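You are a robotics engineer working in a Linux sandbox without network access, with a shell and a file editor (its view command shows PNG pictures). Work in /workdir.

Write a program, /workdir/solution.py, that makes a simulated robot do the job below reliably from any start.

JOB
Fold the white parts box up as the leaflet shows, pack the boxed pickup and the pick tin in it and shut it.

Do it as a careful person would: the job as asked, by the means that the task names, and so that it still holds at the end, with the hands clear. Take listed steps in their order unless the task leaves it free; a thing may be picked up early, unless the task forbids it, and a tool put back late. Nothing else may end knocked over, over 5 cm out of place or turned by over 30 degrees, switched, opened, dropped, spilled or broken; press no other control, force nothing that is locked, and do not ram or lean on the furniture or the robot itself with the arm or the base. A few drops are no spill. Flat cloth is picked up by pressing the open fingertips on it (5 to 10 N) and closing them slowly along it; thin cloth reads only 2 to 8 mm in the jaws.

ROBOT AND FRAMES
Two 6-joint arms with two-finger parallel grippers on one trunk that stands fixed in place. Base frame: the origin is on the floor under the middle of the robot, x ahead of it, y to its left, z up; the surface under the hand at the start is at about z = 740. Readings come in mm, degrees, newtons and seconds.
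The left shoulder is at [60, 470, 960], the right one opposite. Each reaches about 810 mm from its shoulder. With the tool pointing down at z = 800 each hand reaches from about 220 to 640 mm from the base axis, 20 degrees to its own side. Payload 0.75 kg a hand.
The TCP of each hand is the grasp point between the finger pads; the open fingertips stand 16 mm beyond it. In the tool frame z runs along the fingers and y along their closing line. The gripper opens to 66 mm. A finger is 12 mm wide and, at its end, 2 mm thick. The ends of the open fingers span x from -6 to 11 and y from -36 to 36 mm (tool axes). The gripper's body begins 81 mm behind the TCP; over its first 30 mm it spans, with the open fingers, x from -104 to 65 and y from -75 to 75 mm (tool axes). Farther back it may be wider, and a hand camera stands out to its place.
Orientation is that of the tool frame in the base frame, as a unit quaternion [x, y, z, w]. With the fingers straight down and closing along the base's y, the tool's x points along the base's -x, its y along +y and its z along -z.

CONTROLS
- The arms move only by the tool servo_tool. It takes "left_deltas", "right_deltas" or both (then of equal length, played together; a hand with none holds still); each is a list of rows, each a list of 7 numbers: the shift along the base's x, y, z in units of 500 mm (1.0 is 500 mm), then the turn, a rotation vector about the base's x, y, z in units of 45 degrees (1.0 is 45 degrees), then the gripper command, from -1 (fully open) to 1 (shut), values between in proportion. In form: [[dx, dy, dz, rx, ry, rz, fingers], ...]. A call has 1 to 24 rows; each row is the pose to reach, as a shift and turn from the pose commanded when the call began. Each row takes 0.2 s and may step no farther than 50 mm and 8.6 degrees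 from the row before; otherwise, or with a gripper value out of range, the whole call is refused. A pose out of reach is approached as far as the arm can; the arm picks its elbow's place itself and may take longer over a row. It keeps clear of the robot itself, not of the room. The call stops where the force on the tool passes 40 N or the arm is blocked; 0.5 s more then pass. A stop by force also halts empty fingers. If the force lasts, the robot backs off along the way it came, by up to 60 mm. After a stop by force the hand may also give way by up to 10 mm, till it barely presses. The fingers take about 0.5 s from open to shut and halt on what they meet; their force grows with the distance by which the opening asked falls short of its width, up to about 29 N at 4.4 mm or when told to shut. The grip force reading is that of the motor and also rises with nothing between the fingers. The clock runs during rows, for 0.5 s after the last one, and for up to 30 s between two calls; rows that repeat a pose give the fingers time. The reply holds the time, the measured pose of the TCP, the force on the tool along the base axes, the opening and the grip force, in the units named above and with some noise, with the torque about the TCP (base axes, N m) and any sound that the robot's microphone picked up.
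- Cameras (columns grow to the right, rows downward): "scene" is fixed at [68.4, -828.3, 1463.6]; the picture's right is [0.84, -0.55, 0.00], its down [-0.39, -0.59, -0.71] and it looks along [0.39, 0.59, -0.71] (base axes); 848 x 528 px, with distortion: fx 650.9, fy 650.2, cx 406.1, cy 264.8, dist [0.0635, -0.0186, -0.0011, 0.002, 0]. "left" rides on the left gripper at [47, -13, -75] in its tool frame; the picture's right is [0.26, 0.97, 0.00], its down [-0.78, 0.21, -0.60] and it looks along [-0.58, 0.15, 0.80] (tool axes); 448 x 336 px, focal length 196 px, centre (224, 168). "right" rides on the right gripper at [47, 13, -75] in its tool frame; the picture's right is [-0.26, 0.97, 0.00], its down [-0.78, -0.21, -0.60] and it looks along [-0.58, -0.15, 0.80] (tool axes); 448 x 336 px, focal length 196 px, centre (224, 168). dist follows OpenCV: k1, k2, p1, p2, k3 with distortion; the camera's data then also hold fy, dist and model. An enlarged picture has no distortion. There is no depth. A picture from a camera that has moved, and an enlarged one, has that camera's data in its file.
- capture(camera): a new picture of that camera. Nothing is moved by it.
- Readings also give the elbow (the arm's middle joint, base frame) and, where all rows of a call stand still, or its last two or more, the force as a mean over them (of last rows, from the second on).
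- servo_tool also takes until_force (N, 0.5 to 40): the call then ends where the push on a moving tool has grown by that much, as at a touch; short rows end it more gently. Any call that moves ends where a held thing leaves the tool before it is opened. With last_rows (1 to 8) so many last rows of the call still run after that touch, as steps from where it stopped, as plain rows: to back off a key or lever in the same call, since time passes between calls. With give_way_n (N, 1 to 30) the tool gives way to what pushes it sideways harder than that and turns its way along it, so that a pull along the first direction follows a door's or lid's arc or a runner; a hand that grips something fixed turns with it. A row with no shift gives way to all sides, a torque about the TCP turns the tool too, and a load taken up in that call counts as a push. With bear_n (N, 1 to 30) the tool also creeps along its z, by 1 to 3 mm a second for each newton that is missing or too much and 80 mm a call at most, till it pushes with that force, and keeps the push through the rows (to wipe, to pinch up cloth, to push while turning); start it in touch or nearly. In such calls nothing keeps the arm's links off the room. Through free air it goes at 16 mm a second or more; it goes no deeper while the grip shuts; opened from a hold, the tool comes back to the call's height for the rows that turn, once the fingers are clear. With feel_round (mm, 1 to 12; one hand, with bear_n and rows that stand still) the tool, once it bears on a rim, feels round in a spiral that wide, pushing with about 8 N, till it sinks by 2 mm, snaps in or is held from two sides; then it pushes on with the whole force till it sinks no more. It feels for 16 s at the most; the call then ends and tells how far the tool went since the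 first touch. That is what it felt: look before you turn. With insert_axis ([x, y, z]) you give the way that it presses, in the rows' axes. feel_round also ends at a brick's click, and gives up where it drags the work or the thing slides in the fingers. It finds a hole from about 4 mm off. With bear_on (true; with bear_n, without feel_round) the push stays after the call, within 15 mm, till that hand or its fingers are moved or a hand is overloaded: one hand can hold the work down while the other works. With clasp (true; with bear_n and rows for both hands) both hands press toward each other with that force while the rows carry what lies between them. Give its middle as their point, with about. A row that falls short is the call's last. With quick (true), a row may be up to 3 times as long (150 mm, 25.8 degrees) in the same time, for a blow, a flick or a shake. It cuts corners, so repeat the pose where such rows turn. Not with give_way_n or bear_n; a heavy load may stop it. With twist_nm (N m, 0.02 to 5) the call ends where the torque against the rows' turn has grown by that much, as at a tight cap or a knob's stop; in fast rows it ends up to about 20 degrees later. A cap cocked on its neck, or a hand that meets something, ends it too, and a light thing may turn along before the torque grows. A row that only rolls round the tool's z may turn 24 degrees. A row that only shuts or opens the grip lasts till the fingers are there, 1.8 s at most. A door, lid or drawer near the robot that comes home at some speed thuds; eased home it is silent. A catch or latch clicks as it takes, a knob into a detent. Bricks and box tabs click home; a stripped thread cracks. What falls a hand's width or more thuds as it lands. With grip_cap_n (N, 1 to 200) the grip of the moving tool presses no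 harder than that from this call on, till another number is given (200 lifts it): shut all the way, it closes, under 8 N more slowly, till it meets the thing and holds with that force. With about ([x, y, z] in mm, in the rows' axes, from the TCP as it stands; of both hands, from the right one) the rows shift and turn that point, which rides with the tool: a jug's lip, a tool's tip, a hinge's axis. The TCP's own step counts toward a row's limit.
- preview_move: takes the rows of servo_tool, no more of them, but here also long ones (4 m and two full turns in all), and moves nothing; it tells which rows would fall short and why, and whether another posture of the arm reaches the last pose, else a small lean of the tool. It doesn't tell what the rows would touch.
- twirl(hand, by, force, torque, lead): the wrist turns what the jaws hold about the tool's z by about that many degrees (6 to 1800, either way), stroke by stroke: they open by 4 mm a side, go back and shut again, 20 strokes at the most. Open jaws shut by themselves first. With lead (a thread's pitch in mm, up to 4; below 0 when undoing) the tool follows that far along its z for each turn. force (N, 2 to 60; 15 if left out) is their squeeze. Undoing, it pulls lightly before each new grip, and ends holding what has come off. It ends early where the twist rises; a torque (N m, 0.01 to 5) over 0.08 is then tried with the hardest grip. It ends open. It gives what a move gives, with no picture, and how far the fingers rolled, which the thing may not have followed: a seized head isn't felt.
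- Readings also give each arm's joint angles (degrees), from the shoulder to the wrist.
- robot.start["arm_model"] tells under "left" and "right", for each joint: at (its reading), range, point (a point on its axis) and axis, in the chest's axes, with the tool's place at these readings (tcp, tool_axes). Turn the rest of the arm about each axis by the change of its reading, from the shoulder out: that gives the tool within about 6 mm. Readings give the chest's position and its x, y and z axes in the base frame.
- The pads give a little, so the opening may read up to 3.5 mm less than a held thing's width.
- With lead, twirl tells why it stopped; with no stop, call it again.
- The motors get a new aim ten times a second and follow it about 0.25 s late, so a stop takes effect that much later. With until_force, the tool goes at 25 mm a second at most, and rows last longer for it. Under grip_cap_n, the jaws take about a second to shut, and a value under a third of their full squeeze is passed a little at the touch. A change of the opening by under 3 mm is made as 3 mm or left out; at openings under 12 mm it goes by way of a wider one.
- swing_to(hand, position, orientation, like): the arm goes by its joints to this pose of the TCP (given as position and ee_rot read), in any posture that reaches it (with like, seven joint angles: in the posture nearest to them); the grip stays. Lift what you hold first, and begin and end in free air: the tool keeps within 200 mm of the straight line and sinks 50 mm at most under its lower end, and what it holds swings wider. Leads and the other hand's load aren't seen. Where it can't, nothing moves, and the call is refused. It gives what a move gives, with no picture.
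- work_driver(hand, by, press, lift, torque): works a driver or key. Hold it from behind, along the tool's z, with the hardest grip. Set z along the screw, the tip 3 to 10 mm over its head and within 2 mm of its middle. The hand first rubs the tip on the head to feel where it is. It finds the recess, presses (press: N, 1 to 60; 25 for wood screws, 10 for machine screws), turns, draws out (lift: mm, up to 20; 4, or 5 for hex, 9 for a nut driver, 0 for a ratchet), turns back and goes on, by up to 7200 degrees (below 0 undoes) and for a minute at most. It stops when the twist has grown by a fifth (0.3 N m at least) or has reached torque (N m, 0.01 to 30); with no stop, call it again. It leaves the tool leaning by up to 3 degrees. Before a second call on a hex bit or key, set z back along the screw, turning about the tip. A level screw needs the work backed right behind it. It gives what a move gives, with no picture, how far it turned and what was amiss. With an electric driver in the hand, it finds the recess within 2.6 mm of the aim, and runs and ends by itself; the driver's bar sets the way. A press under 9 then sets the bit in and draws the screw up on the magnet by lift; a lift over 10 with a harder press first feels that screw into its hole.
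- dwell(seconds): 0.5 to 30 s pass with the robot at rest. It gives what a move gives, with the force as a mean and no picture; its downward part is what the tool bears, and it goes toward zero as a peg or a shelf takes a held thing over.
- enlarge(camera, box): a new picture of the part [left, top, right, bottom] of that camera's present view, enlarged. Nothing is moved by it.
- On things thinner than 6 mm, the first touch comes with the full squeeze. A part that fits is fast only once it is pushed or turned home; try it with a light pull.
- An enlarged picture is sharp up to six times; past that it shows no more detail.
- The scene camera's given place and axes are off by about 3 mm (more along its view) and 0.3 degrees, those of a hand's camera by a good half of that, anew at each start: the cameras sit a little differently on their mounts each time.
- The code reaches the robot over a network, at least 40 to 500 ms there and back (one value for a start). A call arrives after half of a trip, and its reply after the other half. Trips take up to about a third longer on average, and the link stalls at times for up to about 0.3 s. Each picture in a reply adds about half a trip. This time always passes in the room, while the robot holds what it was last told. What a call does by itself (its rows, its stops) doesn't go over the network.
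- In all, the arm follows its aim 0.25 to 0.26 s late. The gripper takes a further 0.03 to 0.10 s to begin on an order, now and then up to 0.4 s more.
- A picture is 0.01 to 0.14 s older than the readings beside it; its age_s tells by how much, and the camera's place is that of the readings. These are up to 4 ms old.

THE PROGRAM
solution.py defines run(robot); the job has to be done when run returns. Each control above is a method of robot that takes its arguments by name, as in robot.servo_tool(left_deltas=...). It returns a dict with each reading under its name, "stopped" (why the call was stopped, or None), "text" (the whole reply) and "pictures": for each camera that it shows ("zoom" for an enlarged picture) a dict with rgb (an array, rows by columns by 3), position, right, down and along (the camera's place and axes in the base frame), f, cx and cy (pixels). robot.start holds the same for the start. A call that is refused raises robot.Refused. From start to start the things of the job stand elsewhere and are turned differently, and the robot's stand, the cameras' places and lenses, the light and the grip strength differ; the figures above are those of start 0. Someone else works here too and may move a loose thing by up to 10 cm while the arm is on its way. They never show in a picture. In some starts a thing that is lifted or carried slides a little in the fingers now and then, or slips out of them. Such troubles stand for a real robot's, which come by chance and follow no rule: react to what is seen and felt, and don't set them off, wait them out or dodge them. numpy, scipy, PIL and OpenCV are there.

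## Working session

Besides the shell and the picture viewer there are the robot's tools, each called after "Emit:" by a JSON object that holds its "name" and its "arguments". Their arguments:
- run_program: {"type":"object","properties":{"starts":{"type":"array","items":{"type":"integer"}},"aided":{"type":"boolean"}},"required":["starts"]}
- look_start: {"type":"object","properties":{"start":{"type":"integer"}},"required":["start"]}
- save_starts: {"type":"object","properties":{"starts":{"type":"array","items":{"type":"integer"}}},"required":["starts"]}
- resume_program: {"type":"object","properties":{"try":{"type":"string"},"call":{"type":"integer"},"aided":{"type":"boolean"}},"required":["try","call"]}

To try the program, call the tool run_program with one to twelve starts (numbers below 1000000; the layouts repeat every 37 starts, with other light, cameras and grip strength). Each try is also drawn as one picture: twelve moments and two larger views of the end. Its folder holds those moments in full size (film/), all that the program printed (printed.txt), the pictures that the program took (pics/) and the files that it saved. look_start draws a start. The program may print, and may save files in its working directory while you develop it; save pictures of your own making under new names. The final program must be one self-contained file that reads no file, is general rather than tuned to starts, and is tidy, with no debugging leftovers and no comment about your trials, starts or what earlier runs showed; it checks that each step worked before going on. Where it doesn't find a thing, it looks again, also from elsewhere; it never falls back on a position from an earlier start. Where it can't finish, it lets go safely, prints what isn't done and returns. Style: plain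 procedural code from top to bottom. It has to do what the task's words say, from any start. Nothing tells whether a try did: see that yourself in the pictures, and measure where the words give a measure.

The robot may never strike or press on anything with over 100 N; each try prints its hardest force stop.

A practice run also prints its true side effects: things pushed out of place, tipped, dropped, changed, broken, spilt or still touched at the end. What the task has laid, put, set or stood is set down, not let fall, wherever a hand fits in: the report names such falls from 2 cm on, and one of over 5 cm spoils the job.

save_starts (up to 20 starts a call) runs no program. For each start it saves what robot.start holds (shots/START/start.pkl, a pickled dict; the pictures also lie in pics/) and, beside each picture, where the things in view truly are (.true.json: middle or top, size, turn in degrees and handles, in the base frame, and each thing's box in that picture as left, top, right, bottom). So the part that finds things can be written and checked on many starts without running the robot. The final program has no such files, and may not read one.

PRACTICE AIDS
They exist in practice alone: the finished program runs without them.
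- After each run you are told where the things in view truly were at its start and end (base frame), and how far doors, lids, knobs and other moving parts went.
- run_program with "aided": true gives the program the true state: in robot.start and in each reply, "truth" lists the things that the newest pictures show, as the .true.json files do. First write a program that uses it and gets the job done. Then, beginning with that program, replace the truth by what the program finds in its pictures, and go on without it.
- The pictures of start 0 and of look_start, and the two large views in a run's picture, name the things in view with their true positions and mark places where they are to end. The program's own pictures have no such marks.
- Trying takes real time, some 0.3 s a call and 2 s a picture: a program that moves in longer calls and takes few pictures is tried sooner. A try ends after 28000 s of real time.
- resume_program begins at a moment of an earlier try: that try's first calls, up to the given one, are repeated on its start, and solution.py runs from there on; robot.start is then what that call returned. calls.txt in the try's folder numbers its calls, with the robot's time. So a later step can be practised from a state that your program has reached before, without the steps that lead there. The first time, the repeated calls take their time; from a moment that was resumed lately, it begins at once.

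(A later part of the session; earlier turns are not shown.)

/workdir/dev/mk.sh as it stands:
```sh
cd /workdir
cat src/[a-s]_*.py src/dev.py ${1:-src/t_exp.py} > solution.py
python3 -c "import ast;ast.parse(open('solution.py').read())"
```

```bash
cd /workdir; cat src/e_plan.py src/i_run.py src/t_exp.py
```

```text
# ---------------------------------------------------------------- choosing poses

ROBOT_PLATE = (178., 850.)      # the robot's own base plate reaches to this x and this z
ROBOT_POST = 85.                # the radius of the post under that plate
HAND_SHAPE = np.array(          # balls round the gripper, tool frame: x, y, z, radius
    [(0, y, z, 24) for y in (-54, -27, 0, 27, 54) for z in (-100, -125)]
    + [(0, 0, z, 38) for z in (-140, -170, -200)]
    + [(-85, 0, -110, 32), (-85, 0, -135, 32), (-50, 0, -130, 22), (50, 0, -80, 26)], float)
FRONTWARD = np.array([0., 1., 0.])
SIDEWAYS = [(abs(sideways) / 3, (finger, sideways)) for finger in (1, -1) for sideways in range(-30, 31, 10)]


def leaning(out, finger, lean=0., sideways=0.):
    """Tool axes that close along out, with one finger away from it and the hand leaning toward it."""
    upright = np.array([np.cross(finger * out, UP), -finger * out, -UP]).T
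    return turn(lean * np.cross(UP, out)) @ turn(sideways * out) @ upright


def hand_balls(hand, q, gap):
    """Middles (base frame) and radii of balls round the hand and forearm, then round the fingers."""
    p, R, _, points = forward(hand, q)
    fingers = [(0, side * (gap / 2 + .2 * back), 16 - back, 4 + .3 * back) for side in (1, -1) for back in (10, 35, 60)]
    shape = np.vstack([HAND_SHAPE, fingers])
    forearm = np.linspace(points[3], points[2], 7)[1:]
    return np.vstack([forearm, p + shape[:, :3] @ R.T]), np.r_[np.full(6, 34.), shape[:, 3]]


def arm_balls(hand, fingers_only):
    """Middles and radii of balls that fill a whole arm as it stands, or its fingers."""
    q = joints(hand)
    p, R, _, points = forward(hand, q)
    fingers = np.array([(0, side * (opening(hand) / 2 + .2 * back), 16 - back, 4 + .3 * back)
                        for side in (1, -1) for back in range(5, 65, 7)])
    balls = [(p + fingers[:, :3] @ R.T, fingers[:, 3])]
    if not fingers_only:
        bend = SHOULDER[hand] + turn(0, 0, q[0]) @ turn(0, q[1], 0) @ (UPPER_ARM * UP)
        balls += [hand_balls(hand, q, opening(hand)), (np.linspace(points[2], points[3], 13), np.full(13, 40)),
                  (np.linspace(SHOULDER[hand], bend, 13), np.full(13, 45)), (SHOULDER[hand] - [0 * UP, 90 * UP], [85, 95])]
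    return [np.concatenate(column) for column in zip(*balls)]


def card_distance(points, frames):
    """Distance of points of the box frame from the nearest panel."""
    nearest = np.full(len(points), np.inf)
    for name, (R, shift) in frames.items():
        own, poly = (points - shift) @ R, np.array(PANELS[name][3])
        beside = np.maximum(np.maximum(poly.min(0) - own[:, :2], own[:, :2] - poly.max(0)), 0)
        nearest = np.minimum(nearest, np.sqrt((beside ** 2).sum(1) + own[:, 2] ** 2))
    return nearest


def clearance(hand, q, gap, frames):
    """How far a hand keeps from the other, the robot's plate, the card and the leaflet, which leans back."""
    balls, radii = hand_balls(hand, q, gap)
    other = HANDS[hand == 'left']
    others, other_radii = hand_balls(other, ARMS[other]['q'], ARMS[other]['gap'])
    apart = (np.linalg.norm(balls[:, None] - others, axis=2) - radii[:, None] - other_radii).min() - 10
    as_read = hand_balls(hand, q - MEAN[ERRORS[hand][:6]], gap)[0]
    plate = np.linalg.norm(np.maximum(np.minimum(balls, as_read)[:, [0, 2]] - ROBOT_PLATE, 0), axis=1)
    body = in_box(balls[:-6])
    card = np.minimum(card_distance(body, frames), body[:, 2]) - radii[:-6]
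    leaflet = np.maximum(NOW['leaflet'][cells(balls)] + .25 * (balls[:, 2] - BENCH), balls[:, 2] - BENCH - 280)
    return min(apart, (plate - radii).min(), card.min() + 5, (leaflet - radii).min())


def ease(hand, q, gap, frames):
    """How far a pose keeps from the joints' limits and from all around it, roughly in mm."""
    if q is None:
        return -99.
    limits = min(2 * (67 - q[1]), q[2] - 28, q[4] - 10, 2 * (122 - q[4]), 110 - abs(q[3]), 172 - abs(q[5]))
    return limits if limits < 0 else min(limits, clearance(hand, q, gap, frames))


def easiest(hand, options, poses_of, frames=None):
    """Of (cost, option) pairs, the margin and option whose poses (point, R, tip, gap) are easiest for the arm."""
    frames, best = frames or panel_frames(MEAN[3:17]), (-np.inf, -99., None)
    for cost, option in sorted(options, key=lambda pair: pair[0]):
        if 25 - cost > best[0]:
            margin = min(25, *(ease(hand, solve(hand, *pose[:3]), pose[3], frames) for pose in poses_of(option)))
            score = margin - cost - 100 * (margin < 0)
            best = max(best, (score, margin, option), key=lambda entry: entry[0])
    return best[1:]


def choose(hand, options, poses_of, frames=None, least=0.):
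    margin, option = easiest(hand, options, poses_of, frames)
    log(f'  choose {hand} margin {margin:.0f}', option if len(str(option)) < 30 else '')  # DEV
    if margin < least:
        raise Failed(f'the {hand} hand has no room for its work')
    return option


def homeward(hand, point):
    return unit((in_box(SHOULDER[hand]) - point) * [1, 1, 0])


def postures(hand, point, yaws=range(-180, 180, 30)):
    """Tool axes, with a cost, that point down or lean back toward the hand's own shoulder."""
    axis = np.cross(UP, homeward(hand, point))
    return [(lean / 6 + abs(off) / 30 + abs(yaw) / 180, turn(lean * turn(0, 0, off) @ axis) @ turn(0, 0, yaw) @ DOWN)
            for lean in (0, 12, 24, 36, 48) for off in ((0, -35, 35) if lean else (0,)) for yaw in yaws]


# ---------------------------------------------------------------- getting about

def above(hand, point, R, tip, height):
    """The point at some height over another, drawn in toward the shoulder as far as the arm needs."""
    for back in range(0, 200, 10):
        top = np.r_[point[:2], max(point[2], height)] + back * homeward(hand, point)
        q = solve(hand, top, R, tip)
        if q is not None and q[2] > 24:
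            return top
    raise Failed(f'the {hand} hand cannot get over its work')


def rise(hand, height):
    """Plan a move straight up, if the fingertips are lower than a height."""
    point, R = tool_in_box(hand, tip_of())
    if ARMS[hand]['torque'].any():
        adopt(hand)
    if point[2] > height - 10:
        return []
    return line(hand, above(hand, point, R, tip_of(), height), R, tip_of(), ARMS[hand]['gap'], pace=25)


def flight(hand, goal, gap, height):
    """Plan the lowest clear way to the joint angles that goal gives for a height."""
    frames, ways = panel_frames(MEAN[3:17]), []
    for extra in (0, 40, 80, 130, 190):
        start = rise(hand, height + extra)
        plan = arc(hand, goal(height + extra), gap, start)
        ways.append((min(clearance(hand, q, gap, frames) for q, _, _ in plan[len(start):]), plan))
        if ways[-1][0] > 3:
            break
    if len(ways) > 1: log('  flight', hand, [round(w[0]) for w in ways])  # DEV
    return max(ways, key=lambda way: way[0])[1]


def glide(hand, plan, most=99.):
    """Move through free air, to end no farther than so many mm off."""
    if not play({hand: plan}):
        raise Failed(f'the {hand} hand was stopped on its way')
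    miss = np.linalg.norm(forward(hand, joints(hand))[0] - forward(hand, plan[-1][0])[0])
    if most < 99 and miss > 5: log(f'   glide miss {miss:.1f}')  # DEV
    if miss > most:
        raise Failed(f'the {hand} hand meets something on its way')
    learn_sag(hand)


def fly(hand, point, R, tip, gap, height=95., check=False):
    """Go to a pose in free air, over anything lower than a height; check has the hand look before it sinks."""
    glide(hand, flight(hand, lambda height: solve(hand, above(hand, point, R, tip, height), R, tip), gap, height))
    if check:
        watch(hand)
    top = above(hand, point, R, tip, min(height, point[2] + 50))
    plan = line(hand, top, R, tip, gap, pace=25) if tool_in_box(hand, tip)[0][2] > top[2] + 10 else []
    if np.linalg.norm(tool_in_box(hand, tip)[0] - point) > 5 or plan:
        glide(hand, line(hand, point, R, tip, gap, pace=20, after=plan), 11)


def choose_parking(hand):
    """Turn the resting arm as far outward as it takes to clear the scene camera's view of the bench."""
    eye, scored = camera_pose(NOW['overview'])[0], []
    for outward in range(0, 121, 20):
        spin = turn(0, 0, outward * np.sign(SHOULDER[hand][1]))
        q = inverse(hand, SHOULDER[hand] + spin @ [240, 0, -10], spin @ DOWN)
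        p, _, _, points = forward(hand, q)
        arm = np.vstack([np.linspace(a, b, 8) for a, b in zip(points[1:4], [points[2], points[3], p])])
        inside = ([300, 500] - np.abs(onto_bench(eye, arm)[:, :2] - [430, -30])).min(1)
        scored.append((inside.clip(0, 100).sum() + outward, outward, q))
    ARMS[hand]['parked'] = min(scored)[2]


def park(*hands, height=110.):
    for hand in hands:
        if np.abs(ARMS[hand]['q'] - ARMS[hand]['parked']).max() > 6:
            glide(hand, flight(hand, lambda _: ARMS[hand]['parked'], FULL, height))


def lowest_tip(R):
    """The corner of the closed fingertips that meets a level face first."""
    return tip_of() - np.clip(R[2] * [40, 14, 0], [-6, -2, 0], [6, 2, 0])


def touch_down(hand, point, R, tip, gap, force, approach=16 * UP):
    """Set a point of the tool on the work from above and press on it."""
    fly(hand, point + approach, R, tip, gap, check=True)
    glide(hand, line(hand, point + 6 * UP, R, tip, gap, pace=4))
    plan = line(hand, point, R, tip, gap, pace=3)
    if not play({hand: line(hand, point, R, tip, gap, push=-force * UP, after=plan)}):
        raise Failed(f'the {hand} hand was stopped as it pressed')


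def holds(hand, spots):
    """Ways to press on some spots of the blank, given best first, with the hand leaning to its own side."""
    origin, axes = box_pose()
    return [(4 * rank + abs(lean - 24) / 6 + abs(yaw) / 180,
             (np.r_[spot, 2 * HALF_CARD], turn(0, 0, yaw) @ turn(0, way * lean, 0) @ DOWN))
            for rank, spot in enumerate(spots) if (origin + axes[:, :2] @ spot)[0] > NOW['edge'] + 20
            for yaw in range(-180, 180, 20) for lean in (12, 24, 36, 45) for way in (1, -1)
            if way * sin(yaw + MEAN[2]) * SHOULDER[hand][1] > 250]


def hold_down(hand, spots):
    """Hold the blank on the bench with both fingertips of the open hand."""
    if not ARMS[hand]['torque'].any():
        park(HANDS[hand == 'left'])
        point, R = choose(hand, holds(hand, spots), lambda option: [(*option, tip_of(), FULL)])
        touch_down(hand, point, R, lowest_tip(R), FULL, 14)


def lift_off(*hands):
    """Take the pressure off first, so that nothing is dragged, then rise."""
    plans = {}
    for hand in hands:
        point, R = tool_in_box(hand, tip_of())
        plans[hand] = line(hand, point + 2 * UP, R, tip_of(), ARMS[hand]['gap'])
        plans[hand] = line(hand, point + 12 * UP, R, tip_of(), ARMS[hand]['gap'], after=plans[hand])
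    play(plans)


# ---------------------------------------------------------------- looking

def close_up():
    origin, axes = box_pose()
    return photo('scene', origin + axes @ [0, -70, 0], 230)


def watch(hand):
    """Make sure, from where the hand is, that the blank is where it was."""
    before = MEAN[PLACE].copy()
    if not (look([photo(hand)], 2) or look([close_up()], 6)) or np.abs(MEAN[PLACE] - before).max() > 14:
        raise Failed('the box is not where it was')


def view_from(hand, point, yaw=0., lean=0.):
    """A picture from the hand, held about so with its fingertips at a point; None if it cannot get there."""
    options = [(cost + abs(turn_of(R @ DOWN.T)[2] - yaw) / 10 + abs(np.degrees(np.arccos(-R[2, 2])) - lean) / 2, R)
               for cost, R in postures(hand, point)]
    margin, R = easiest(hand, options, lambda R: [(point, R, tip_of(), FULL)])
    if margin > 0:
        fly(hand, point, R, tip_of(), FULL)
        return photo(hand)


def views(*spots):
    """Pictures of the bench: the scene camera's, then the hands' from high over some spots (hand, x, y)."""
    park(*HANDS)
    yield photo('scene')
    for hand, x, y in spots:
        picture = view_from(hand, in_box([x, y, BENCH + 230]))
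        if picture:
            yield picture
        park(hand)


def find_blank(moved=8., unsure=None):
    """Look for the blank where it should be, then all over the bench."""
    if moved and look([close_up()], moved, unsure):
        return
    for picture in views(('right', 380, -200), ('left', 380, 50), ('right', 380, -350)):
        if locate(picture, sure_panels(unsure or {})) and look([picture], 1, unsure):
            look([close_up()], 3)
            return
    raise Failed('the box is nowhere to be seen')


def arms_hide(creases):
    """Whether the arms stand between the scene camera and some panels."""
    corners = [corners for name, corners in zip(PANELS, panel_corners()) if name in creases]
    return sample(behind_robot(NOW['overview']), project(NOW['overview'], np.vstack(corners))[None]).mean() > .2


def measure(hand, **unsure):
    """See where some creases have come to rest; each is given as (least, likeliest, most)."""
    for crease, (_, likeliest, _) in unsure.items():
        MEAN[FOLD[crease]] = likeliest
    unsure = {crease: (least, most) for crease, (least, _, most) in unsure.items()}
    near = photo(hand)
    if arms_hide(unsure):
        park(hand)
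    if not look([close_up(), near], 6, unsure):
        let_go()
        find_blank(0, unsure)


def calibrate(hand):
    """Find the arm's joint and camera errors from views of the flat blank."""
    side, seen = (1 if hand == 'left' else -1), 0
    for height, v, lean, yaw in ((170, 90, 12, 0), (70, 70, 0, 60), (70, 70, 12, -60), (70, 50, 36, 0), (70, 90, 24, 30)):
        spots = [np.array([u, side * (v + more), height]) for more in (0, 70, 140) for u in (-30., 40.)]
        picture = next(filter(None, (view_from(hand, spot, side * yaw, lean) for spot in spots)), None)
        seen += bool(picture) and look([picture])
    park(hand)
    if seen < 3:
        raise Failed(f'the {hand} hand cannot see the blank')


# ---------------------------------------------------------------- the job

SIDE_WORK, FRONT_WORK, PACKING, LID_WORK = -95., -35., 10., -55.    # the floor's y at which each part is in reach


def survey():
    """With the arms aside, find the blank and the things to pack, and map the bench."""
    find_blank(0)
    picture = photo('scene')
    for item in ITEMS:
        see_item(picture, item)
    map_room(picture)


def get_ready():
    survey()
    for hand in HANDS:
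        calibrate(hand)
    survey()


def raise_sides():
    if min(angle('far side'), angle('near side')) < 60:
        clear_way()
    if abs(MEAN[2]) > 45:
        turn_round()
    for side in ('far', 'near'):
        fold_up('right', side + ' side', 62, 147, SIDE_WORK)
    for side, overfold in (('far', 155.5), ('near', 157.)):
        for _ in range(4):
            if angle(side + ' side') < 87.8:
                bring_to(SIDE_WORK)
                hold_down('left', [(0, 160), (0, 110)])
                overfold = press_side('right', side, overfold) + np.clip(90 - angle(side + ' side'), 0, 5)
        if angle(side + ' side') < 85:
            raise Failed(f'the {side} side does not stay upright')
    let_go()


def turn_ears_in():
    for end, hand, holder, y in (('back', 'right', 'left', SIDE_WORK), ('front', 'left', 'right', FRONT_WORK)):
        for side in ('near', 'far') if end == 'back' else ('far', 'near'):
            ear = f'{side} {end} ear'
            for _ in range(5):
                if angle(ear) < 86:
                    bring_to(y, ear)
                    hold_down(holder, [(0, v * np.sign(SHOULDER[holder][1])) for v in (60, 110)])
                    fold_ear(hand, side, end)
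            if angle(ear) < 86:
                raise Failed(f'the {ear} does not stay in')
        let_go()


def close_front():
    if angle('front') < 10:
        NOW['clicks'] = 0
        curl_inner_wall()
    bring_to(FRONT_WORK)
    hold_down('right', [(0, -50), (0, -110)])
    checkpoint('curled')  # DEV
    for attempt in itertools.count():
        curl = angle('top') + angle('inner')
        if curl >= 75 or curl >= 42 and angle('front') >= 28:
            break
        if attempt == 5:
            raise Failed('the front wall does not stay bent')
        if angle('front') < 28:
            raise_front('left')
        else:
            break_wall_top('left')
        hold_down('right', [(0, -50), (0, -110)])
    checkpoint('broken')  # DEV
    if angle('front') < 80 and not roll_front('left'):
        expect(FOLD['top'], 55, 4)
        raise Failed('the inner wall does not go down')
    square = [FOLD[crease] for crease in ('front', 'far side', 'near side', 'far front ear', 'near front ear')]
    expect(square + [FOLD['top'], FOLD['inner']], [89.5] * 5 + [80, 99], [.7] * 5 + [4, 4])
    if not lock_front('left'):
        expect(FOLD['top'], 55, 4)
        raise Failed('the tabs do not click home')
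    expect(square + [FOLD['top'], FOLD['inner']], 89.7, .3)
    let_go()


def raise_wings_and_flap():
    for wing in ('far wing', 'near wing'):
        fold_up('right', wing, 90, 168, FRONT_WORK)
    fold_up('right', 'flap', 50, 100, FRONT_WORK)
    near = view_from('right', np.array([0., -215, 110]))
    park('right')
    if not look([close_up()] + [near] * bool(near), 3, SPRUNG[raise_wings_and_flap]):
        raise Failed('the box is not where it was')
    if min(angle('far wing'), angle('near wing')) < 87 or angle('flap') < 47:
        raise Failed('the wings and the flap do not stay up')


def withdraw(hand):
    """Take the pressure off, back a hand out the way its fingers point, and park it."""
    point, R = tool_in_box(hand, tip_of())
    if hand == 'left' and any(holding(item) for item in ITEMS):
        play({hand: line(hand, np.r_[point[:2], 6], R, tip_of(), 0, pace=5)}, until_force=8)
        settle(hand)
        point = tool_in_box(hand, tip_of())[0]
    if point[2] < 150:
        if ARMS[hand]['torque'].any():
            lift_off(hand)
        point, R = tool_in_box(hand, tip_of())
        gap = min(FULL, max(ARMS[hand]['gap'], opening(hand) + 8 * (opening(hand) > 2)))
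        plan = line(hand, point, R, tip_of(), gap, least=2)
        away = above(hand, point - 45 * R[:, 2] + 15 * UP, R, tip_of(), 0)
        play({hand: line(hand, away, R, tip_of(), gap, pace=15, after=plan)})
    park(hand)


def let_go():
    """Withdraw both hands; if the right one is stopped, it goes again once the left is away."""
    with contextlib.suppress(Failed):
        withdraw('right')
    withdraw('left')
    withdraw('right')


STEPS = (get_ready, raise_sides, turn_ears_in, close_front, raise_wings_and_flap, pack, shut)
SIDES_AND_EARS = carried_by('far side') + carried_by('near side')
SPRUNG = {      # creases that may stand anywhere in these ranges when a step is broken off
    raise_sides: {crease: (-2, 96) if 'side' in crease else (-44, 4) for crease in SIDES_AND_EARS},
    turn_ears_in: {crease: (76, 96) if 'side' in crease else (-44, 104) for crease in SIDES_AND_EARS},
    close_front: {'front': (-2, 92), 'inner': (-10, 66)},
    raise_wings_and_flap: {'far wing': (-2, 96), 'near wing': (-2, 96), 'flap': (-2, 80)},
    shut: {'back': (-2, 92), 'lid': (-8, 96), 'flap': (20, 95)}}


def work(step):
    """Do a step, with a fresh look before each new attempt; False if it cannot be done."""
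    for attempt in range(4):
        try:
            log('STEP', step.__name__, attempt)  # DEV
            NOW['retrying'] = attempt > 0
            if attempt:
                let_go()
                find_blank(8, SPRUNG.get(step))
            step()
            checkpoint(step.__name__)  # DEV
            return True
        except Exception as trouble:
            print(f'{step.__name__}: {trouble}')
            log('FAILED', trouble, '' if isinstance(trouble, Failed) else __import__('traceback').format_exc())  # DEV
            DEV['fails'] = DEV.get('fails', 0) + 1  # DEV
            if DEV.get('strict') or DEV['fails'] > DEV.get('most', 99): return False  # DEV
    return False


def run(robot):
    start_up(robot)
    for hand in HANDS:
        choose_parking(hand)
    for number, step in enumerate(STEPS):
        if not work(step):
            print('Not done:', ', '.join(step.__name__.replace('_', ' ') for step in STEPS[number:]))
            with contextlib.suppress(Failed):
                let_go()
            return
    print('The box is folded, packed and shut.')

whole_job=run
def run(robot):
    DEV.update(most=4); note(robot.start); DEV['calls']=0
    whole_job(robot)
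```

```bash
cd /workdir; cat src/c_room.py; cat dev/room_test.py; ls runs | tail -20; ls runs/075_start30 runs/075_start30/pics | head -80
```

```text
# ---------------------------------------------------------------- seeing the room

CELL = 3.
PLAN = np.stack(np.broadcast_arrays(np.arange(120, 780, CELL)[:, None], np.arange(-720, 600, CELL), BENCH), -1)


def cells(points):
    """Row and column in the plan of the bench."""
    index = np.round((np.asarray(points)[..., :2] - PLAN[0, 0, :2]) / CELL).astype(int)
    return tuple(np.moveaxis(np.clip(index, 0, np.array(PLAN.shape[:2]) - 1), -1, 0))


def disc(radius):
    return cv2.getStructuringElement(cv2.MORPH_ELLIPSE, (2 * radius + 1,) * 2)


def from_above(picture, image):
    return sample(cv2.GaussianBlur(np.float32(image), (0, 0), .7), np.clip(project(picture, PLAN), -9, 9999))


def onto_bench(eye, points, level=BENCH):
    """Where the rays from an eye through some points meet a level."""
    return eye + (points - eye) * (eye[2] - level) / (eye[2] - points[..., 2:])


def search(picture):
    """Likely places (x, y, turn) of the blank as it is now folded: at first anywhere on the bench, later round where
    it was. Directions are complex numbers here; squared, they match edges whichever side is the brighter."""
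    farthest, most_turn = (160, 40) if 'room' in NOW else (999, 180)
    slope = np.tensordot([1, 1j], np.gradient(cv2.GaussianBlur(from_above(picture, picture['grey']), (0, 0), 1)), 1)
    slope *= cv2.erode(from_above(picture, picture['free']), disc(1)) / np.maximum(np.abs(slope), .02)
    eye, _, frames = view_of(picture, MEAN)
    place, along, out, face = [column[outlined(eye, frames)] for column in edge_points(eye, frames)]
    at, ahead, outside = [onto_bench(eye, place + step, 0) @ [1, 1j, 0] for step in (0, along, out)]
    normal = np.exp(1j * np.angle(1j * (ahead - at)))
    normal *= np.where(((outside - at) / normal).real > 0, -1, 1)
    spins, scores = MEAN[2] + np.arange(-most_turn, most_turn, 2), []
    for spin in np.exp(1j * np.radians(spins)):
        index = tuple(np.clip(np.round(part(at * spin) / CELL).astype(int) + 130, 0, 260) for part in (np.real, np.imag))
        scores.append(0)
        for power, weight in ((1, face[:, 2] > .8), (2, 1)):
            pattern = np.zeros((261, 261), complex)
            np.add.at(pattern, index, weight * (normal * spin) ** power)
            scores[-1] += sum(cv2.filter2D(np.float32(part(slope ** power)), -1, np.float32(part(pattern)),
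                                           borderType=cv2.BORDER_CONSTANT) for part in (np.real, np.imag))
    best, spins, found = np.max(scores, axis=0), spins[np.argmax(scores, axis=0)], []
    best[np.linalg.norm(PLAN[..., :2] - MEAN[:2], axis=2) > farthest] = 0
    for _ in range(12):
        cell = np.unravel_index(best.argmax(), best.shape)
        found.append(np.r_[PLAN[cell][:2], spins[cell]])
        best[np.linalg.norm(PLAN - PLAN[cell], axis=2) < 14] = 0
    return found


def locate(picture, panels):
    """Of the likely places of the blank in a picture, take the one that fits best; False if none fits well."""
    before, spread, fits = MEAN.copy(), COVARIANCE.copy(), []
    for place in search(picture):
        expect(PLACE, place, [30, 30, 5])
        x, _, shown, good = fit_edges(picture, MEAN, panels, 12)
        fits.append((good.sum() / (len(shown) + 20), x[PLACE]))
    share, place = max(fits, key=lambda fit: fit[0])
    log('  locate', picture['camera'], [(round(float(a), 2), b) for a, b in sorted(fits, key=lambda fit: -fit[0])[:3]])  # DEV
    MEAN[:], COVARIANCE[:] = before, spread
    if share > .55:
        expect(PLACE, place, [30, 30, 5])
    return share > .55


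def covered_by(picture, bodies, margin):
    """The cells of the plan that some convex bodies (base frame) hide from a picture's camera."""
    mask = np.zeros(PLAN.shape[:2], np.uint8)
    for body in bodies:
        cv2.fillConvexPoly(mask, cv2.convexHull(np.int32(cells(onto_bench(camera_pose(picture)[0], body))[::-1]).T), 1)
    return cv2.dilate(mask, disc(int(margin / CELL))) > 0


def panel_corners():
    origin, axes = box_pose()
    return [origin + (np.c_[PANELS[name][3], np.zeros(len(PANELS[name][3]))] @ R.T + shift) @ axes.T
            for name, (R, shift) in panel_frames(MEAN[3:17]).items()]


def distance_from(mask):
    """How far each cell of the plan is from a mask; less than nothing inside it."""
    outside, inside = [cv2.distanceTransform(np.uint8(part), cv2.DIST_L2, 5).clip(0, 333) for part in (~mask, mask)]
    return CELL * (outside - inside)


def map_room(picture):
    """Note the bench's front edge, how much bare bench each place has round it, and where the leaflet stands."""
    rgb, visible = from_above(picture, picture['rgb']), from_above(picture, picture['free']) > .99
    own = covered_by(picture, panel_corners() + [item_corners(item, PLACES[item]) for item in PLACES], 12)
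    middle = (np.abs(PLAN[..., :2] - [440, -50]) < [110, 380]).all(2)
    rgb = (rgb + 5) / (np.median(rgb[middle & visible & ~own], axis=0) + 5)
    shade = rgb.mean(2)
    smooth = np.linalg.norm(np.gradient(np.log(cv2.GaussianBlur(shade, (0, 0), .8))), axis=0) < .035
    plain = cv2.morphologyEx(np.uint8(visible & smooth & (np.ptp(rgb, axis=2) < .12 * shade) & ~own), cv2.MORPH_OPEN, disc(2))
    count, labels = cv2.connectedComponents(plain, connectivity=4)
    patches = [labels == k for k in range(1, count)]
    patches = [patch for patch in patches if patch.sum() > 300 and .75 < np.median(shade[patch]) < 1.13]
    bare = np.any([patch for patch in patches if PLAN[patch][:, 0].max() > 330 and PLAN[patch][:, 0].min() < 520], axis=0)
    NOW['edge'] = PLAN[np.argmax(bare.sum(1) > 25), 0, 0] - 2 * CELL
    NOW['room'] = distance_from(~(bare | own & (PLAN[..., 0] > NOW['edge'])))
    bright = np.uint8(~np.any(patches, axis=0) & ~own & (shade > .9) & (PLAN[..., 0] > 480))
    bright = cv2.morphologyEx(cv2.morphologyEx(bright, cv2.MORPH_CLOSE, disc(2)), cv2.MORPH_OPEN, disc(6))
    behind = np.zeros_like(bright)
    for outline in cv2.findContours(bright, cv2.RETR_EXTERNAL, cv2.CHAIN_APPROX_SIMPLE)[0]:
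        if cv2.contourArea(outline) > 1000:
            cv2.fillConvexPoly(behind, cv2.convexHull(outline), 1)
    NOW['leaflet'] = distance_from(behind > 0)
    show_room(picture, bare, behind > 0)  # DEV


# ---------------------------------------------------------------- seeing the things to pack

ITEMS = {       # colour channel, height, width in the jaws, outline
    'pickup': (2, 21., 45., [(47.5 * a, 22.5 * b) for a in (1, -1) for b in (1, -1)]),
    'tin': (0, 19., 50., [(25 * cos(a), 25 * sin(a)) for a in range(0, 360, 12)])}
PLACES = {}     # x, y, turn and the height of what it stands on, base frame
COMPASS = np.array([(cos(a), sin(a)) for a in range(0, 360, 8)])


def item_corners(item, place):
    _, height, _, outline = ITEMS[item]
    return np.array([(*at, z) for at in outline for z in (0, height)]) @ turn(0, 0, place[2]).T + place[[0, 1, 3]]


def coloured(picture, channel, least):
    """Mask of the pixels that are blue (2) or red (0) by at least some share, whatever the colour of the light."""
    rgb = cv2.GaussianBlur(np.float32(picture['rgb']), (0, 0), .7 if least > .1 else 1.2)
    light = np.median(rgb[picture['grey'] > .45], axis=0)
    rgb *= 128 / light
    own, green, other = rgb[..., channel], rgb[..., 1], rgb[..., 2 - channel]
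    mask = (own - np.maximum(green, other) > 5 + least * own) & (green - other < (1.2 if channel else .45) * (own - green))
    return cv2.morphologyEx(np.uint8(mask), cv2.MORPH_CLOSE, disc(2))


def hulls_in(mask):
    """Convex outlines of a mask's larger patches, singly and in groups, since glare may split a thing."""
    patches = cv2.findContours(mask, cv2.RETR_EXTERNAL, cv2.CHAIN_APPROX_NONE)[0]
    patches = sorted((patch for patch in patches if cv2.contourArea(patch) > 25), key=cv2.contourArea, reverse=True)
    groups = [[patch] for patch in patches] + [group for count in (2, 3) for group in itertools.combinations(patches[:5], count)]
    hulls = [(cv2.convexHull(np.vstack(group)), sum(map(cv2.contourArea, group))) for group in groups]
    return [np.float64(hull[:, 0]) for hull, area in hulls if 120 < cv2.contourArea(hull) < 6 * area]


def fit_item(picture, item, outline):
    """The place at which an item fills an outline of pixels, and the mean miss in mm; None if it cannot."""
    eye, R = camera_pose(picture)
    height = ITEMS[item][1]
    ray = R @ [*((outline.mean(0) - [picture['cx'], picture['cy']]) / picture['f']), 1]
    if ray[2] > -.2:
        return None
    middle = onto_bench(eye, eye + ray, BENCH + height)
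    origin, axes = box_pose()
    level = BENCH + 2 * HALF_CARD * (np.abs((middle - origin) @ axes)[:2] < 80).all()
    scale = (middle - eye) @ R[:, 2] / picture['f']
    reach = outline @ COMPASS.T
    clear = sample(picture['open'], (outline[reach.argmax(0)] + 3 * COMPASS)[None])[0] > .99

    def misses(x):
        model = project(picture, item_corners(item, np.r_[x[:3], level])) @ COMPASS.T
        return np.r_[((model.max(0) + x[3] - reach.max(0)) * scale)[clear], 2 * x[3]]

    if clear.mean() < .55:
        return None
    fit = min((least_squares(misses, [*middle[:2], spin, 0], loss='soft_l1', max_nfev=25)
               for spin in ((0, 60, 120) if item == 'pickup' else (0,))), key=lambda fit: fit.cost)
    return np.r_[fit.x[:3], level], np.abs(fit.fun).mean()


def see_item(picture, item):
    """Find an item in a picture, by ever paler colours till it fits well, and note its place."""
    fits = []
    for least in (.14, .08, .04, .01):
        if not any(miss < .8 for _, miss in fits):
            found = [fit_item(picture, item, hull) for hull in hulls_in(coloured(picture, ITEMS[item][0], least))]
            fits += [fit for fit in found if fit and fit[1] < 1.4 and NOW['edge'] + 10 < fit[0][0] < 720 and abs(fit[0][1]) < 450]
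    fits.sort(key=lambda fit: fit[1])
    show_item(picture, item, fits[:2])  # DEV
    if fits:
        PLACES[item] = fits[0][0]
    return bool(fits)

import sys,os,pickle,json,time,glob,cv2,numpy as np
sys.path.insert(0,'/workdir'); os.makedirs('/tmp/rt',exist_ok=True); os.chdir('/tmp/rt'); os.system('rm -f /tmp/rt/*')
import solution as S
S.DEV['offline']=True; S.log=lambda *a:None
M,C=S.MEAN.copy(),S.COVARIANCE.copy()
class R: pass
for s in range(20):
    r=R(); r.start=pickle.load(open(f'/workdir/shots/{s}/start.pkl','rb')); S.MEAN[:]=M; S.COVARIANCE[:]=C; S.PLACES.clear()
    S.start_up(r); pic=S.NOW['overview']; T={x['name']:x for x in json.load(open(f'/workdir/shots/{s}/pics/000_scene.true.json'))['things']}
    S.MEAN[:3]=400,-100,0; t=time.time(); c=S.search(pic); t=time.time()-t
    b=T['white parts box']; tr=np.array([*b['centre'][:2],b['yaw']%360-180]); S.MEAN[:3]=c[0]; S.expect(S.PLACE,None,[5,5,2]); ok=S.look([pic])
    out=f'{s} {t:.1f}s {np.array(c[0])-tr} {ok} {S.MEAN[:3]-tr}'
    for it,n in (('pickup','boxed pickup'),('tin','pick tin')):
        for cam,p in (('s',pic),('l',S.prepare(r.start['pictures']['left'],'left')))[::-1]:
            if S.see_item(p,it) and n in T:
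                e=S.PLACES[it][:3]-[*T[n]['centre'][:2],T[n]['yaw']]; e[2]=(e[2]+90)%180-90 if it=='pickup' else 0; out+=f' {it[0]}{cam}{np.round(e).astype(int)}'
            else: out+=f' {it[0]}{cam}-'
    S.map_room(pic); print(out,S.NOW['edge'])
ims=[cv2.imread(f) for f in sorted(glob.glob('s*_room.png'))]
cv2.imwrite('/tmp/m0.png',np.vstack([np.hstack(ims[i:i+4]) for i in range(0,20,4)]))
070_start156
070_start157
070_start158
070_start161
071_start161
072_start161
073_start161
074_start156
075_start20
075_start21
075_start22
075_start23
075_start24
075_start25
075_start26
075_start27
075_start28
075_start29
075_start30
075_start31
runs/075_start30:
calls.txt
film
film.png
pics
printed.txt
solution.py

runs/075_start30/pics:
000_left.json
000_left.png
000_right.json
000_right.png
000_scene.json
000_scene.png
004_scene.json
004_scene.png
005_zoom.json
005_zoom.png
007_scene.json
007_scene.png
011_left.json
011_left.png
015_left.json
015_left.png
020_left.json
020_left.png
025_left.json
025_left.png
029_left.json
029_left.png
036_right.json
036_right.png
040_right.json
040_right.png
044_right.json
044_right.png
048_right.json
048_right.png
051_right.json
051_right.png
055_scene.json
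055_scene.png
056_zoom.json
056_zoom.png
057_scene.json
057_scene.png
058_scene.json
058_scene.png
059_scene.json
059_scene.png
061_left.json
061_left.png
068_right.json
068_right.png
079_zoom.json
079_zoom.png
080_scene.json
080_scene.png
081_scene.json
081_scene.png
083_left.json
083_left.png
089_right.json
089_right.png
```

```bash
cd /workdir; sh dev/mk.sh; cat src/dev.py | head -110
```

```text
import pickle, time
from PIL import Image
np.set_printoptions(precision=1,suppress=True,linewidth=220)
DEV=dict(truth={},n=0,fresh=set(),seen=set())
def log(*a):
    with open('log.txt','a') as f: print(*a,file=f)
TRUE={'left side':'far side','right side':'near side','left front ear':'far front ear','right front ear':'near front ear','left back ear':'far back ear','right back ear':'near back ear','front wall':'front','wall top':'top','inner wall':'inner','back wall':'back','lid':'lid','left lid wing':'far wing','right lid wing':'near wing','lid flap':'flap'}
SHORT=dict(zip(TRUE.values(),'Sf Sn Eff Efn Ebf Ebn F T I B L Wf Wn P'.split()))
def note(r):
    DEV['calls']=DEV.get('calls',0)+1
    if 'truth' in r: DEV['fresh']=set()
    if 'left_position' in r: DEV['seen']=set()
    for t in r.get('truth',[]):
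        k=t['name'].replace('white parts box ',''); k=TRUE.get(k,k); DEV['truth'][k]=t; DEV['fresh'].add(k); DEV['seen'].add(k)
    if r.get('stopped'): log('   STOP',r['stopped'][:200])
    if 'left_position' in r:
        for h in HANDS:
            f=np.array(r[h+'_wrist_force'])
            if np.linalg.norm(f)>33: log(f'   force {h} #{DEV["calls"]}',f)
        for l in r['text'].split('\n'):
            if l.strip() and not l.startswith(('left_','right_','time','chest','left joints','right joints','stop','truth')): log('   >>',l[:250])
def truth():
    T=DEV['truth']
    if 'white parts box' not in T: return ''
    b=T['white parts box']
    return ' '.join(f"{v}={T[k]['now']:.0f}" for k,v in SHORT.items() if k in DEV['fresh'] and abs(T[k]['now'])>0.5)+(f" box={b['centre'][0]:.0f},{b['centre'][1]:.0f},{b['centre'][2]:.0f},{(b['yaw']%360)-180:.0f} t{b['tilt']}" if 'white parts box' in DEV['fresh'] else '')
def belief():
    sd=np.sqrt(np.diag(COVARIANCE))
    return ' '.join(f"{v}={angle(k):.0f}"+(f"~{sd[FOLD[k]]:.0f}" if sd[FOLD[k]]>1.5 else '') for k,v in SHORT.items() if abs(angle(k))>1)+f" box={MEAN[0]:.1f},{MEAN[1]:.1f},{MEAN[2]:.1f}"
def rep(tag,hand,tip=None):
    tip=tip_of() if tip is None else tip
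    p,R=tool_in_box(hand,tip); o,ax=box_pose(); p0,R0=forward(hand,ARMS[hand]['q'])[:2]; r=NOW['reply']
    log(f"{tag} {hand[0]} #{DEV.get('calls')} tip={p} miss={p-(p0+R0@tip-o)@ax} F={np.round(np.array(r[hand+'_wrist_force'])@ax).astype(int)} w={opening(hand)}/{r[hand+'_grip_force']} |",changes())
def keep(name,im):
    DEV['n']+=1; Image.fromarray(im).save(f"s{DEV['n']:03d}_{name}.png")
def overlay(c,x,shown,good):
    k=2 if c['rgb'].shape[1]<500 else 1; im=cv2.resize(np.ascontiguousarray(c['rgb']),None,fx=k,fy=k,interpolation=cv2.INTER_CUBIC)
    if len(shown):
        eye,R,fr=view_of(c,x); at=pixels(c,(edge_points(eye,fr)[0][shown]-eye)@R)
        for p,g in zip(at,good): cv2.circle(im,tuple(int(v) for v in np.round((p+.5)*k-.5)),1,(0,255,0) if g else (255,0,0),-1)
    return im
def show_fit(c,x,shown,good,moved):
    DEV.setdefault('fits',[]).append(f"{c['camera'][0]}{good.sum()}/{len(shown)}")
    if DEV.get('offline'): DEV.setdefault('ims',[]).append((c,x.copy(),shown,good))
def keep_look(pictures,moved,unsure):
    DEV['fits']=[]; DEV['before']=MEAN.copy()
    if DEV.get('offline'): return
    DEV['n']+=1
    pickle.dump(([dict((k,v) for k,v in c.items() if k not in('grey','free','open')) for c in pictures],moved,unsure,MEAN.copy(),COVARIANCE.copy(),NOW['mount'],dict(DEV['truth']),set(DEV['seen']),{h:np.r_[joints(h),opening(h)] for h in HANDS}),open(f"p{DEV['n']:03d}.pkl",'wb'))
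def done_look(fits,unsure):
    T=DEV['truth']; errs={k:angle(k)-T[k]['now'] for k in CREASES if k in DEV['seen']}
    out=f"  look{DEV['n']} {'' if fits else 'NOFIT '}{' '.join(DEV['fits'])} "+' '.join(f"{SHORT[k]}={angle(k):.0f}~{doubt(k):.0f}"+(f"({T[k]['now']:.0f})" if k in T else '') for k in CREASES if k in unsure or abs(errs.get(k,0))>4)
    if 'white parts box' in T: out+=f" box={MEAN[:3]} off={MEAN[:3]-true_place()}"
    bad=[k for k in errs if abs(errs[k])>5]
    if bad and fits: out+=' BAD'
    if DEV.get('assist') and not DEV.get('offline'):
        for k in bad: expect(FOLD[k],T[k]['now'],1.5)
    log(out); DEV['seen']=set()
def snap(name,at=(0,0,0),half=150):
    o,ax=box_pose(); c=photo('scene',o+ax@np.array(at,float),half); keep(name,c['rgb']); return c
def from_truth():
    note(NOW['robot'].start); DEV['calls']=0; b=DEV['truth']['white parts box']; MEAN[:3]=b['centre'][0],b['centre'][1],b['yaw']%360-180
import os
def checkpoint(name):
    pickle.dump((MEAN.copy(),COVARIANCE.copy(),ARMS,{k:v for k,v in NOW.items() if k!='robot'},DEV,PLACES),open(f"cp_{name}_{DEV['calls']}.pkl",'wb')); log(f"CHECKPOINT {name} call {DEV['calls']}")
def restore(robot,run,name):
    import glob
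    files=glob.glob(f'/workdir/runs/{run}*/cp_{name}*.pkl'); t=getattr(robot,'start',{}).get('time')
    cps=[pickle.load(open(f,'rb')) for f in files]
    k=int(np.argmin([abs(c[3]['reply']['time']-t) for c in cps])) if t is not None and len(cps)>1 else 0
    log('RESTORE',files[k],t,cps[k][3]['reply']['time'])
    m,c,a,n,d,pl=cps[k]; MEAN[:]=m; COVARIANCE[:]=c; ARMS.update(a); NOW.update(n,robot=robot); DEV.update(d); PLACES.update(pl)
def felt(hand,tip):
    q=joints(hand); qc=inverse(hand,*ARMS[hand]['command'])+MEAN[ERRORS[hand][:6]]; sag,fr=sag_and_friction(hand,q,ARMS[hand]['torque'])
    lead=qc+sag+ARMS[hand]['sag']-q-fr*ARMS[hand]['way']; p,R,ax,pts=forward(hand,q); J=np.cross(ax,p+R@tip-pts)/1000
    w=1/(STIFFNESS*(fr+.08)); return np.linalg.lstsq(J*w[:,None],lead*STIFFNESS*w,rcond=None)[0]@box_pose()[1]
def true_place():
    b=DEV['truth']['white parts box']; return np.array([b['centre'][0],b['centre'][1],b['yaw']%360-180.])
def probe(hand,poses):
    p0,R0=ARMS[hand]['command']
    r=NOW['robot'].preview_move(**{hand+'_deltas':[[*map(float,(p-p0)/500),*map(float,turn_of(R@R0.T)/45),-1.] for p,R in poses]}); DEV['calls']+=1
    return r['text']
def show_room(c,bare,behind):
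    im=from_above(c,c['rgb']); im[bare]=im[bare]*.7+[0,70,0]; im[behind]=im[behind]*.6+[100,0,0]; im[cells([NOW['edge'],0])[0]]=255,255,0
    keep('room',np.uint8(im[::-1,::-1].clip(0,255))); log('  edge',NOW['edge'])
def item_truth(item):
    t=DEV['truth'].get({'pickup':'boxed pickup','tin':'pick tin'}[item]); return None if t is None else np.r_[t['centre'],t['yaw'],t['tilt']]
def show_item(c,item,fits):
    log(f"  see {item} {c['camera'][0]}",[(p[:3],round(float(m),1)) for p,m in fits],'||',item_truth(item))
    if not DEV.get('offline'):
        DEV['n']+=1; pickle.dump((dict((k,v) for k,v in c.items() if k not in('grey','free','open')),MEAN.copy(),item,NOW['mount'],dict(DEV['truth'])),open(f"i{DEV['n']:03d}.pkl",'wb'))
def changes():
    T=DEV['truth']; last=DEV.setdefault('last',{}); out=[]
    for k,v in SHORT.items():
        if k in T and abs(T[k]['now']-last.get(k,0))>(.7 if k in('front','far side','near side') else 1.5): last[k]=T[k]['now']; out.append(f"{v}={last[k]:.0f}")
    if 'white parts box' in T:
        p=np.r_[true_place(),T['white parts box']['tilt']]
        if np.abs(p-last.get('box',0)).max()>1.5: last['box']=p; out.append('box=%.0f,%.0f,%.0f t%.0f'%tuple(p))
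    return ' '.join(out)

def fine(tag,hand='left'):
    T=DEV['truth']
    if 'white parts box' not in T: return
    b=T['white parts box']; r=NOW['reply']; p,R=tool_in_box(hand,tip_of())
    log(tag,f"tip={p} lean={np.degrees(np.arcsin(-R[1,2])):.1f} F={np.round(np.array(r[hand+'_wrist_force'])@box_pose()[1])} w={opening(hand)}/{r[hand+'_grip_force']}",' '.join(f"{SHORT[k]}={T[k]['now']:.1f}" for k in ('front','top','inner') if k in T),b['centre'],b['tilt'])

def doubt(crease):
    return np.sqrt(COVARIANCE[FOLD[crease], FOLD[crease]])
```

View /workdir/runs/075_start30/pics/057_scene.png

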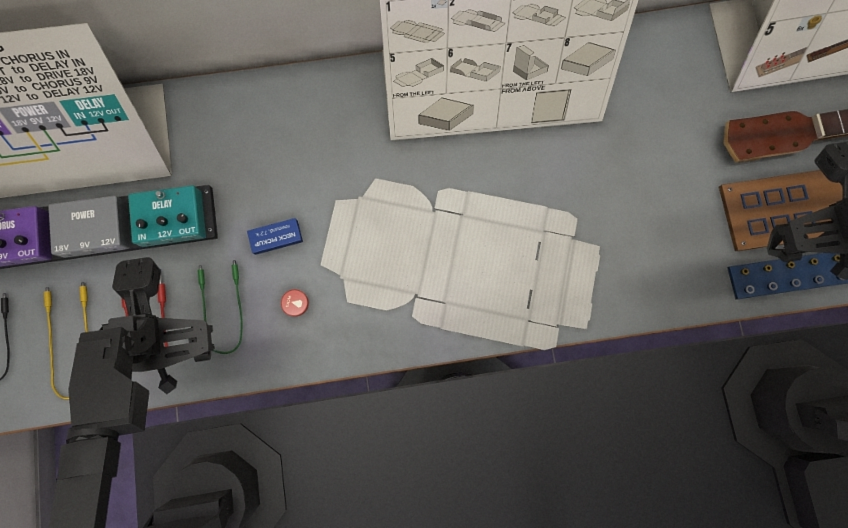

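Emit:
{"name": "run_program", "arguments": {"starts": [30], "aided": true}}

```text
start 30: the program ran to its end; ended at 1874 s after 875 calls; force stops 0; side effects: none; picture: runs/076_start30/film.png
truly, at the start (base frame, mm): white parts box middle [370.0, -53.0, 741.0], turned -20.0 degrees; boxed pickup middle [490.0, 355.0, 750.0], turned 97.0 degrees; white parts box inside top [370.0, -52.0, 743.0], turned -20.0 degrees; pick tin middle [357.0, 333.0, 749.0], turned 160.0 degrees; white parts box back wall middle [407.0, 47.0, 741.0], turned to -0.0 degrees (shut 90.0, open 0.0); white parts box left side middle [265.0, -14.0, 741.0], turned to 0.0 degrees (shut 90.0, open 0.0); white parts box left back ear middle [302.0, 86.0, 741.0], turned to 0.0 degrees (shut 90.0, open 0.0); white parts box front wall middle [332.0, -154.0, 741.0], turned to -0.0 degrees (shut 90.0, open 0.0); white parts box right side middle [475.0, -93.0, 741.0], turned to -0.0 degrees (shut 90.0, open 0.0); green power plug middle [433.0, 438.0, 745.0], turned -90.0 degrees; white parts box right back ear middle [512.0, 8.0, 741.0], turned to 0.0 degrees (shut 90.0, open 0.0); white parts box left front ear middle [227.0, -115.0, 741.0], turned to -0.0 degrees (shut 90.0, open 0.0); white parts box wall top middle [322.0, -181.0, 741.0], turned to -0.0 degrees (shut 90.0, open 0.0); white parts box lid middle [443.0, 143.0, 741.0], turned to 0.0 degrees (shut 90.0, open 0.0); green power plug middle [433.0, 502.0, 745.0], turned -90.0 degrees; green power lead middle [340.0, 471.0, 743.0]
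truly, at the end (base frame, mm): white parts box middle [401.0, -42.0, 741.0], turned 179.0 degrees; white parts box inside top [401.0, -43.0, 743.0], turned 179.0 degrees; bush nut middle [291.0, -505.0, 753.0], turned -90.0 degrees; bush nut middle [291.0, -547.0, 753.0], turned -90.0 degrees; green power lead middle [340.0, 471.0, 743.0]; bush nut middle [291.0, -589.0, 753.0], turned -90.0 degrees; green power plug middle [433.0, 502.0, 745.0], turned -90.0 degrees; green power plug middle [433.0, 438.0, 745.0], turned -90.0 degrees; peg board middle [274.0, -610.0, 749.0], turned -90.0 degrees; red jack plug middle [423.0, 577.0, 747.0], turned -90.0 degrees; machine head middle [276.0, -783.0, 759.0], turned 90.0 degrees; white parts box right back ear middle [342.0, -119.0, 767.0], turned to 89.5 degrees (shut 90.0, open 0.0); white parts box back wall middle [400.0, -124.0, 767.0], turned to 87.7 degrees (shut 90.0, open 0.0)
truly, parts that move: white parts box back wall turns from 90 (shut) to 0 (open) degrees: -0 at the start, -0.4 to 90.6 on the way, 87.7 at the end; white parts box left side turns from 90 (shut) to 0 (open) degrees: 0 at the start, 0 to 160 on the way, 89.9 at the end; white parts box left back ear turns from 90 (shut) to 0 (open) degrees: 0 at the start, -66.4 to 172 on the way, 89.5 at the end; white parts box front wall turns from 90 (shut) to 0 (open) degrees: -0 at the start, -0.1 to 90.6 on the way, 89.5 at the end; white parts box right side turns from 90 (shut) to 0 (open) degrees: -0 at the start, -0.1 to 155.5 on the way, 89.7 at the end; white parts box right back ear turns from 90 (shut) to 0 (open) degrees: 0 at the start, -51.8 to 172 on the way, 89.5 at the end; white parts box left front ear turns from 90 (shut) to 0 (open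) degrees: -0 at the start, -66.2 to 172 on the way, 89.6 at the end; white parts box wall top turns from 90 (shut) to 0 (open) degrees: -0 at the start, -0 to 97.4 on the way, 94 at the end
The box is folded, packed and shut.
```

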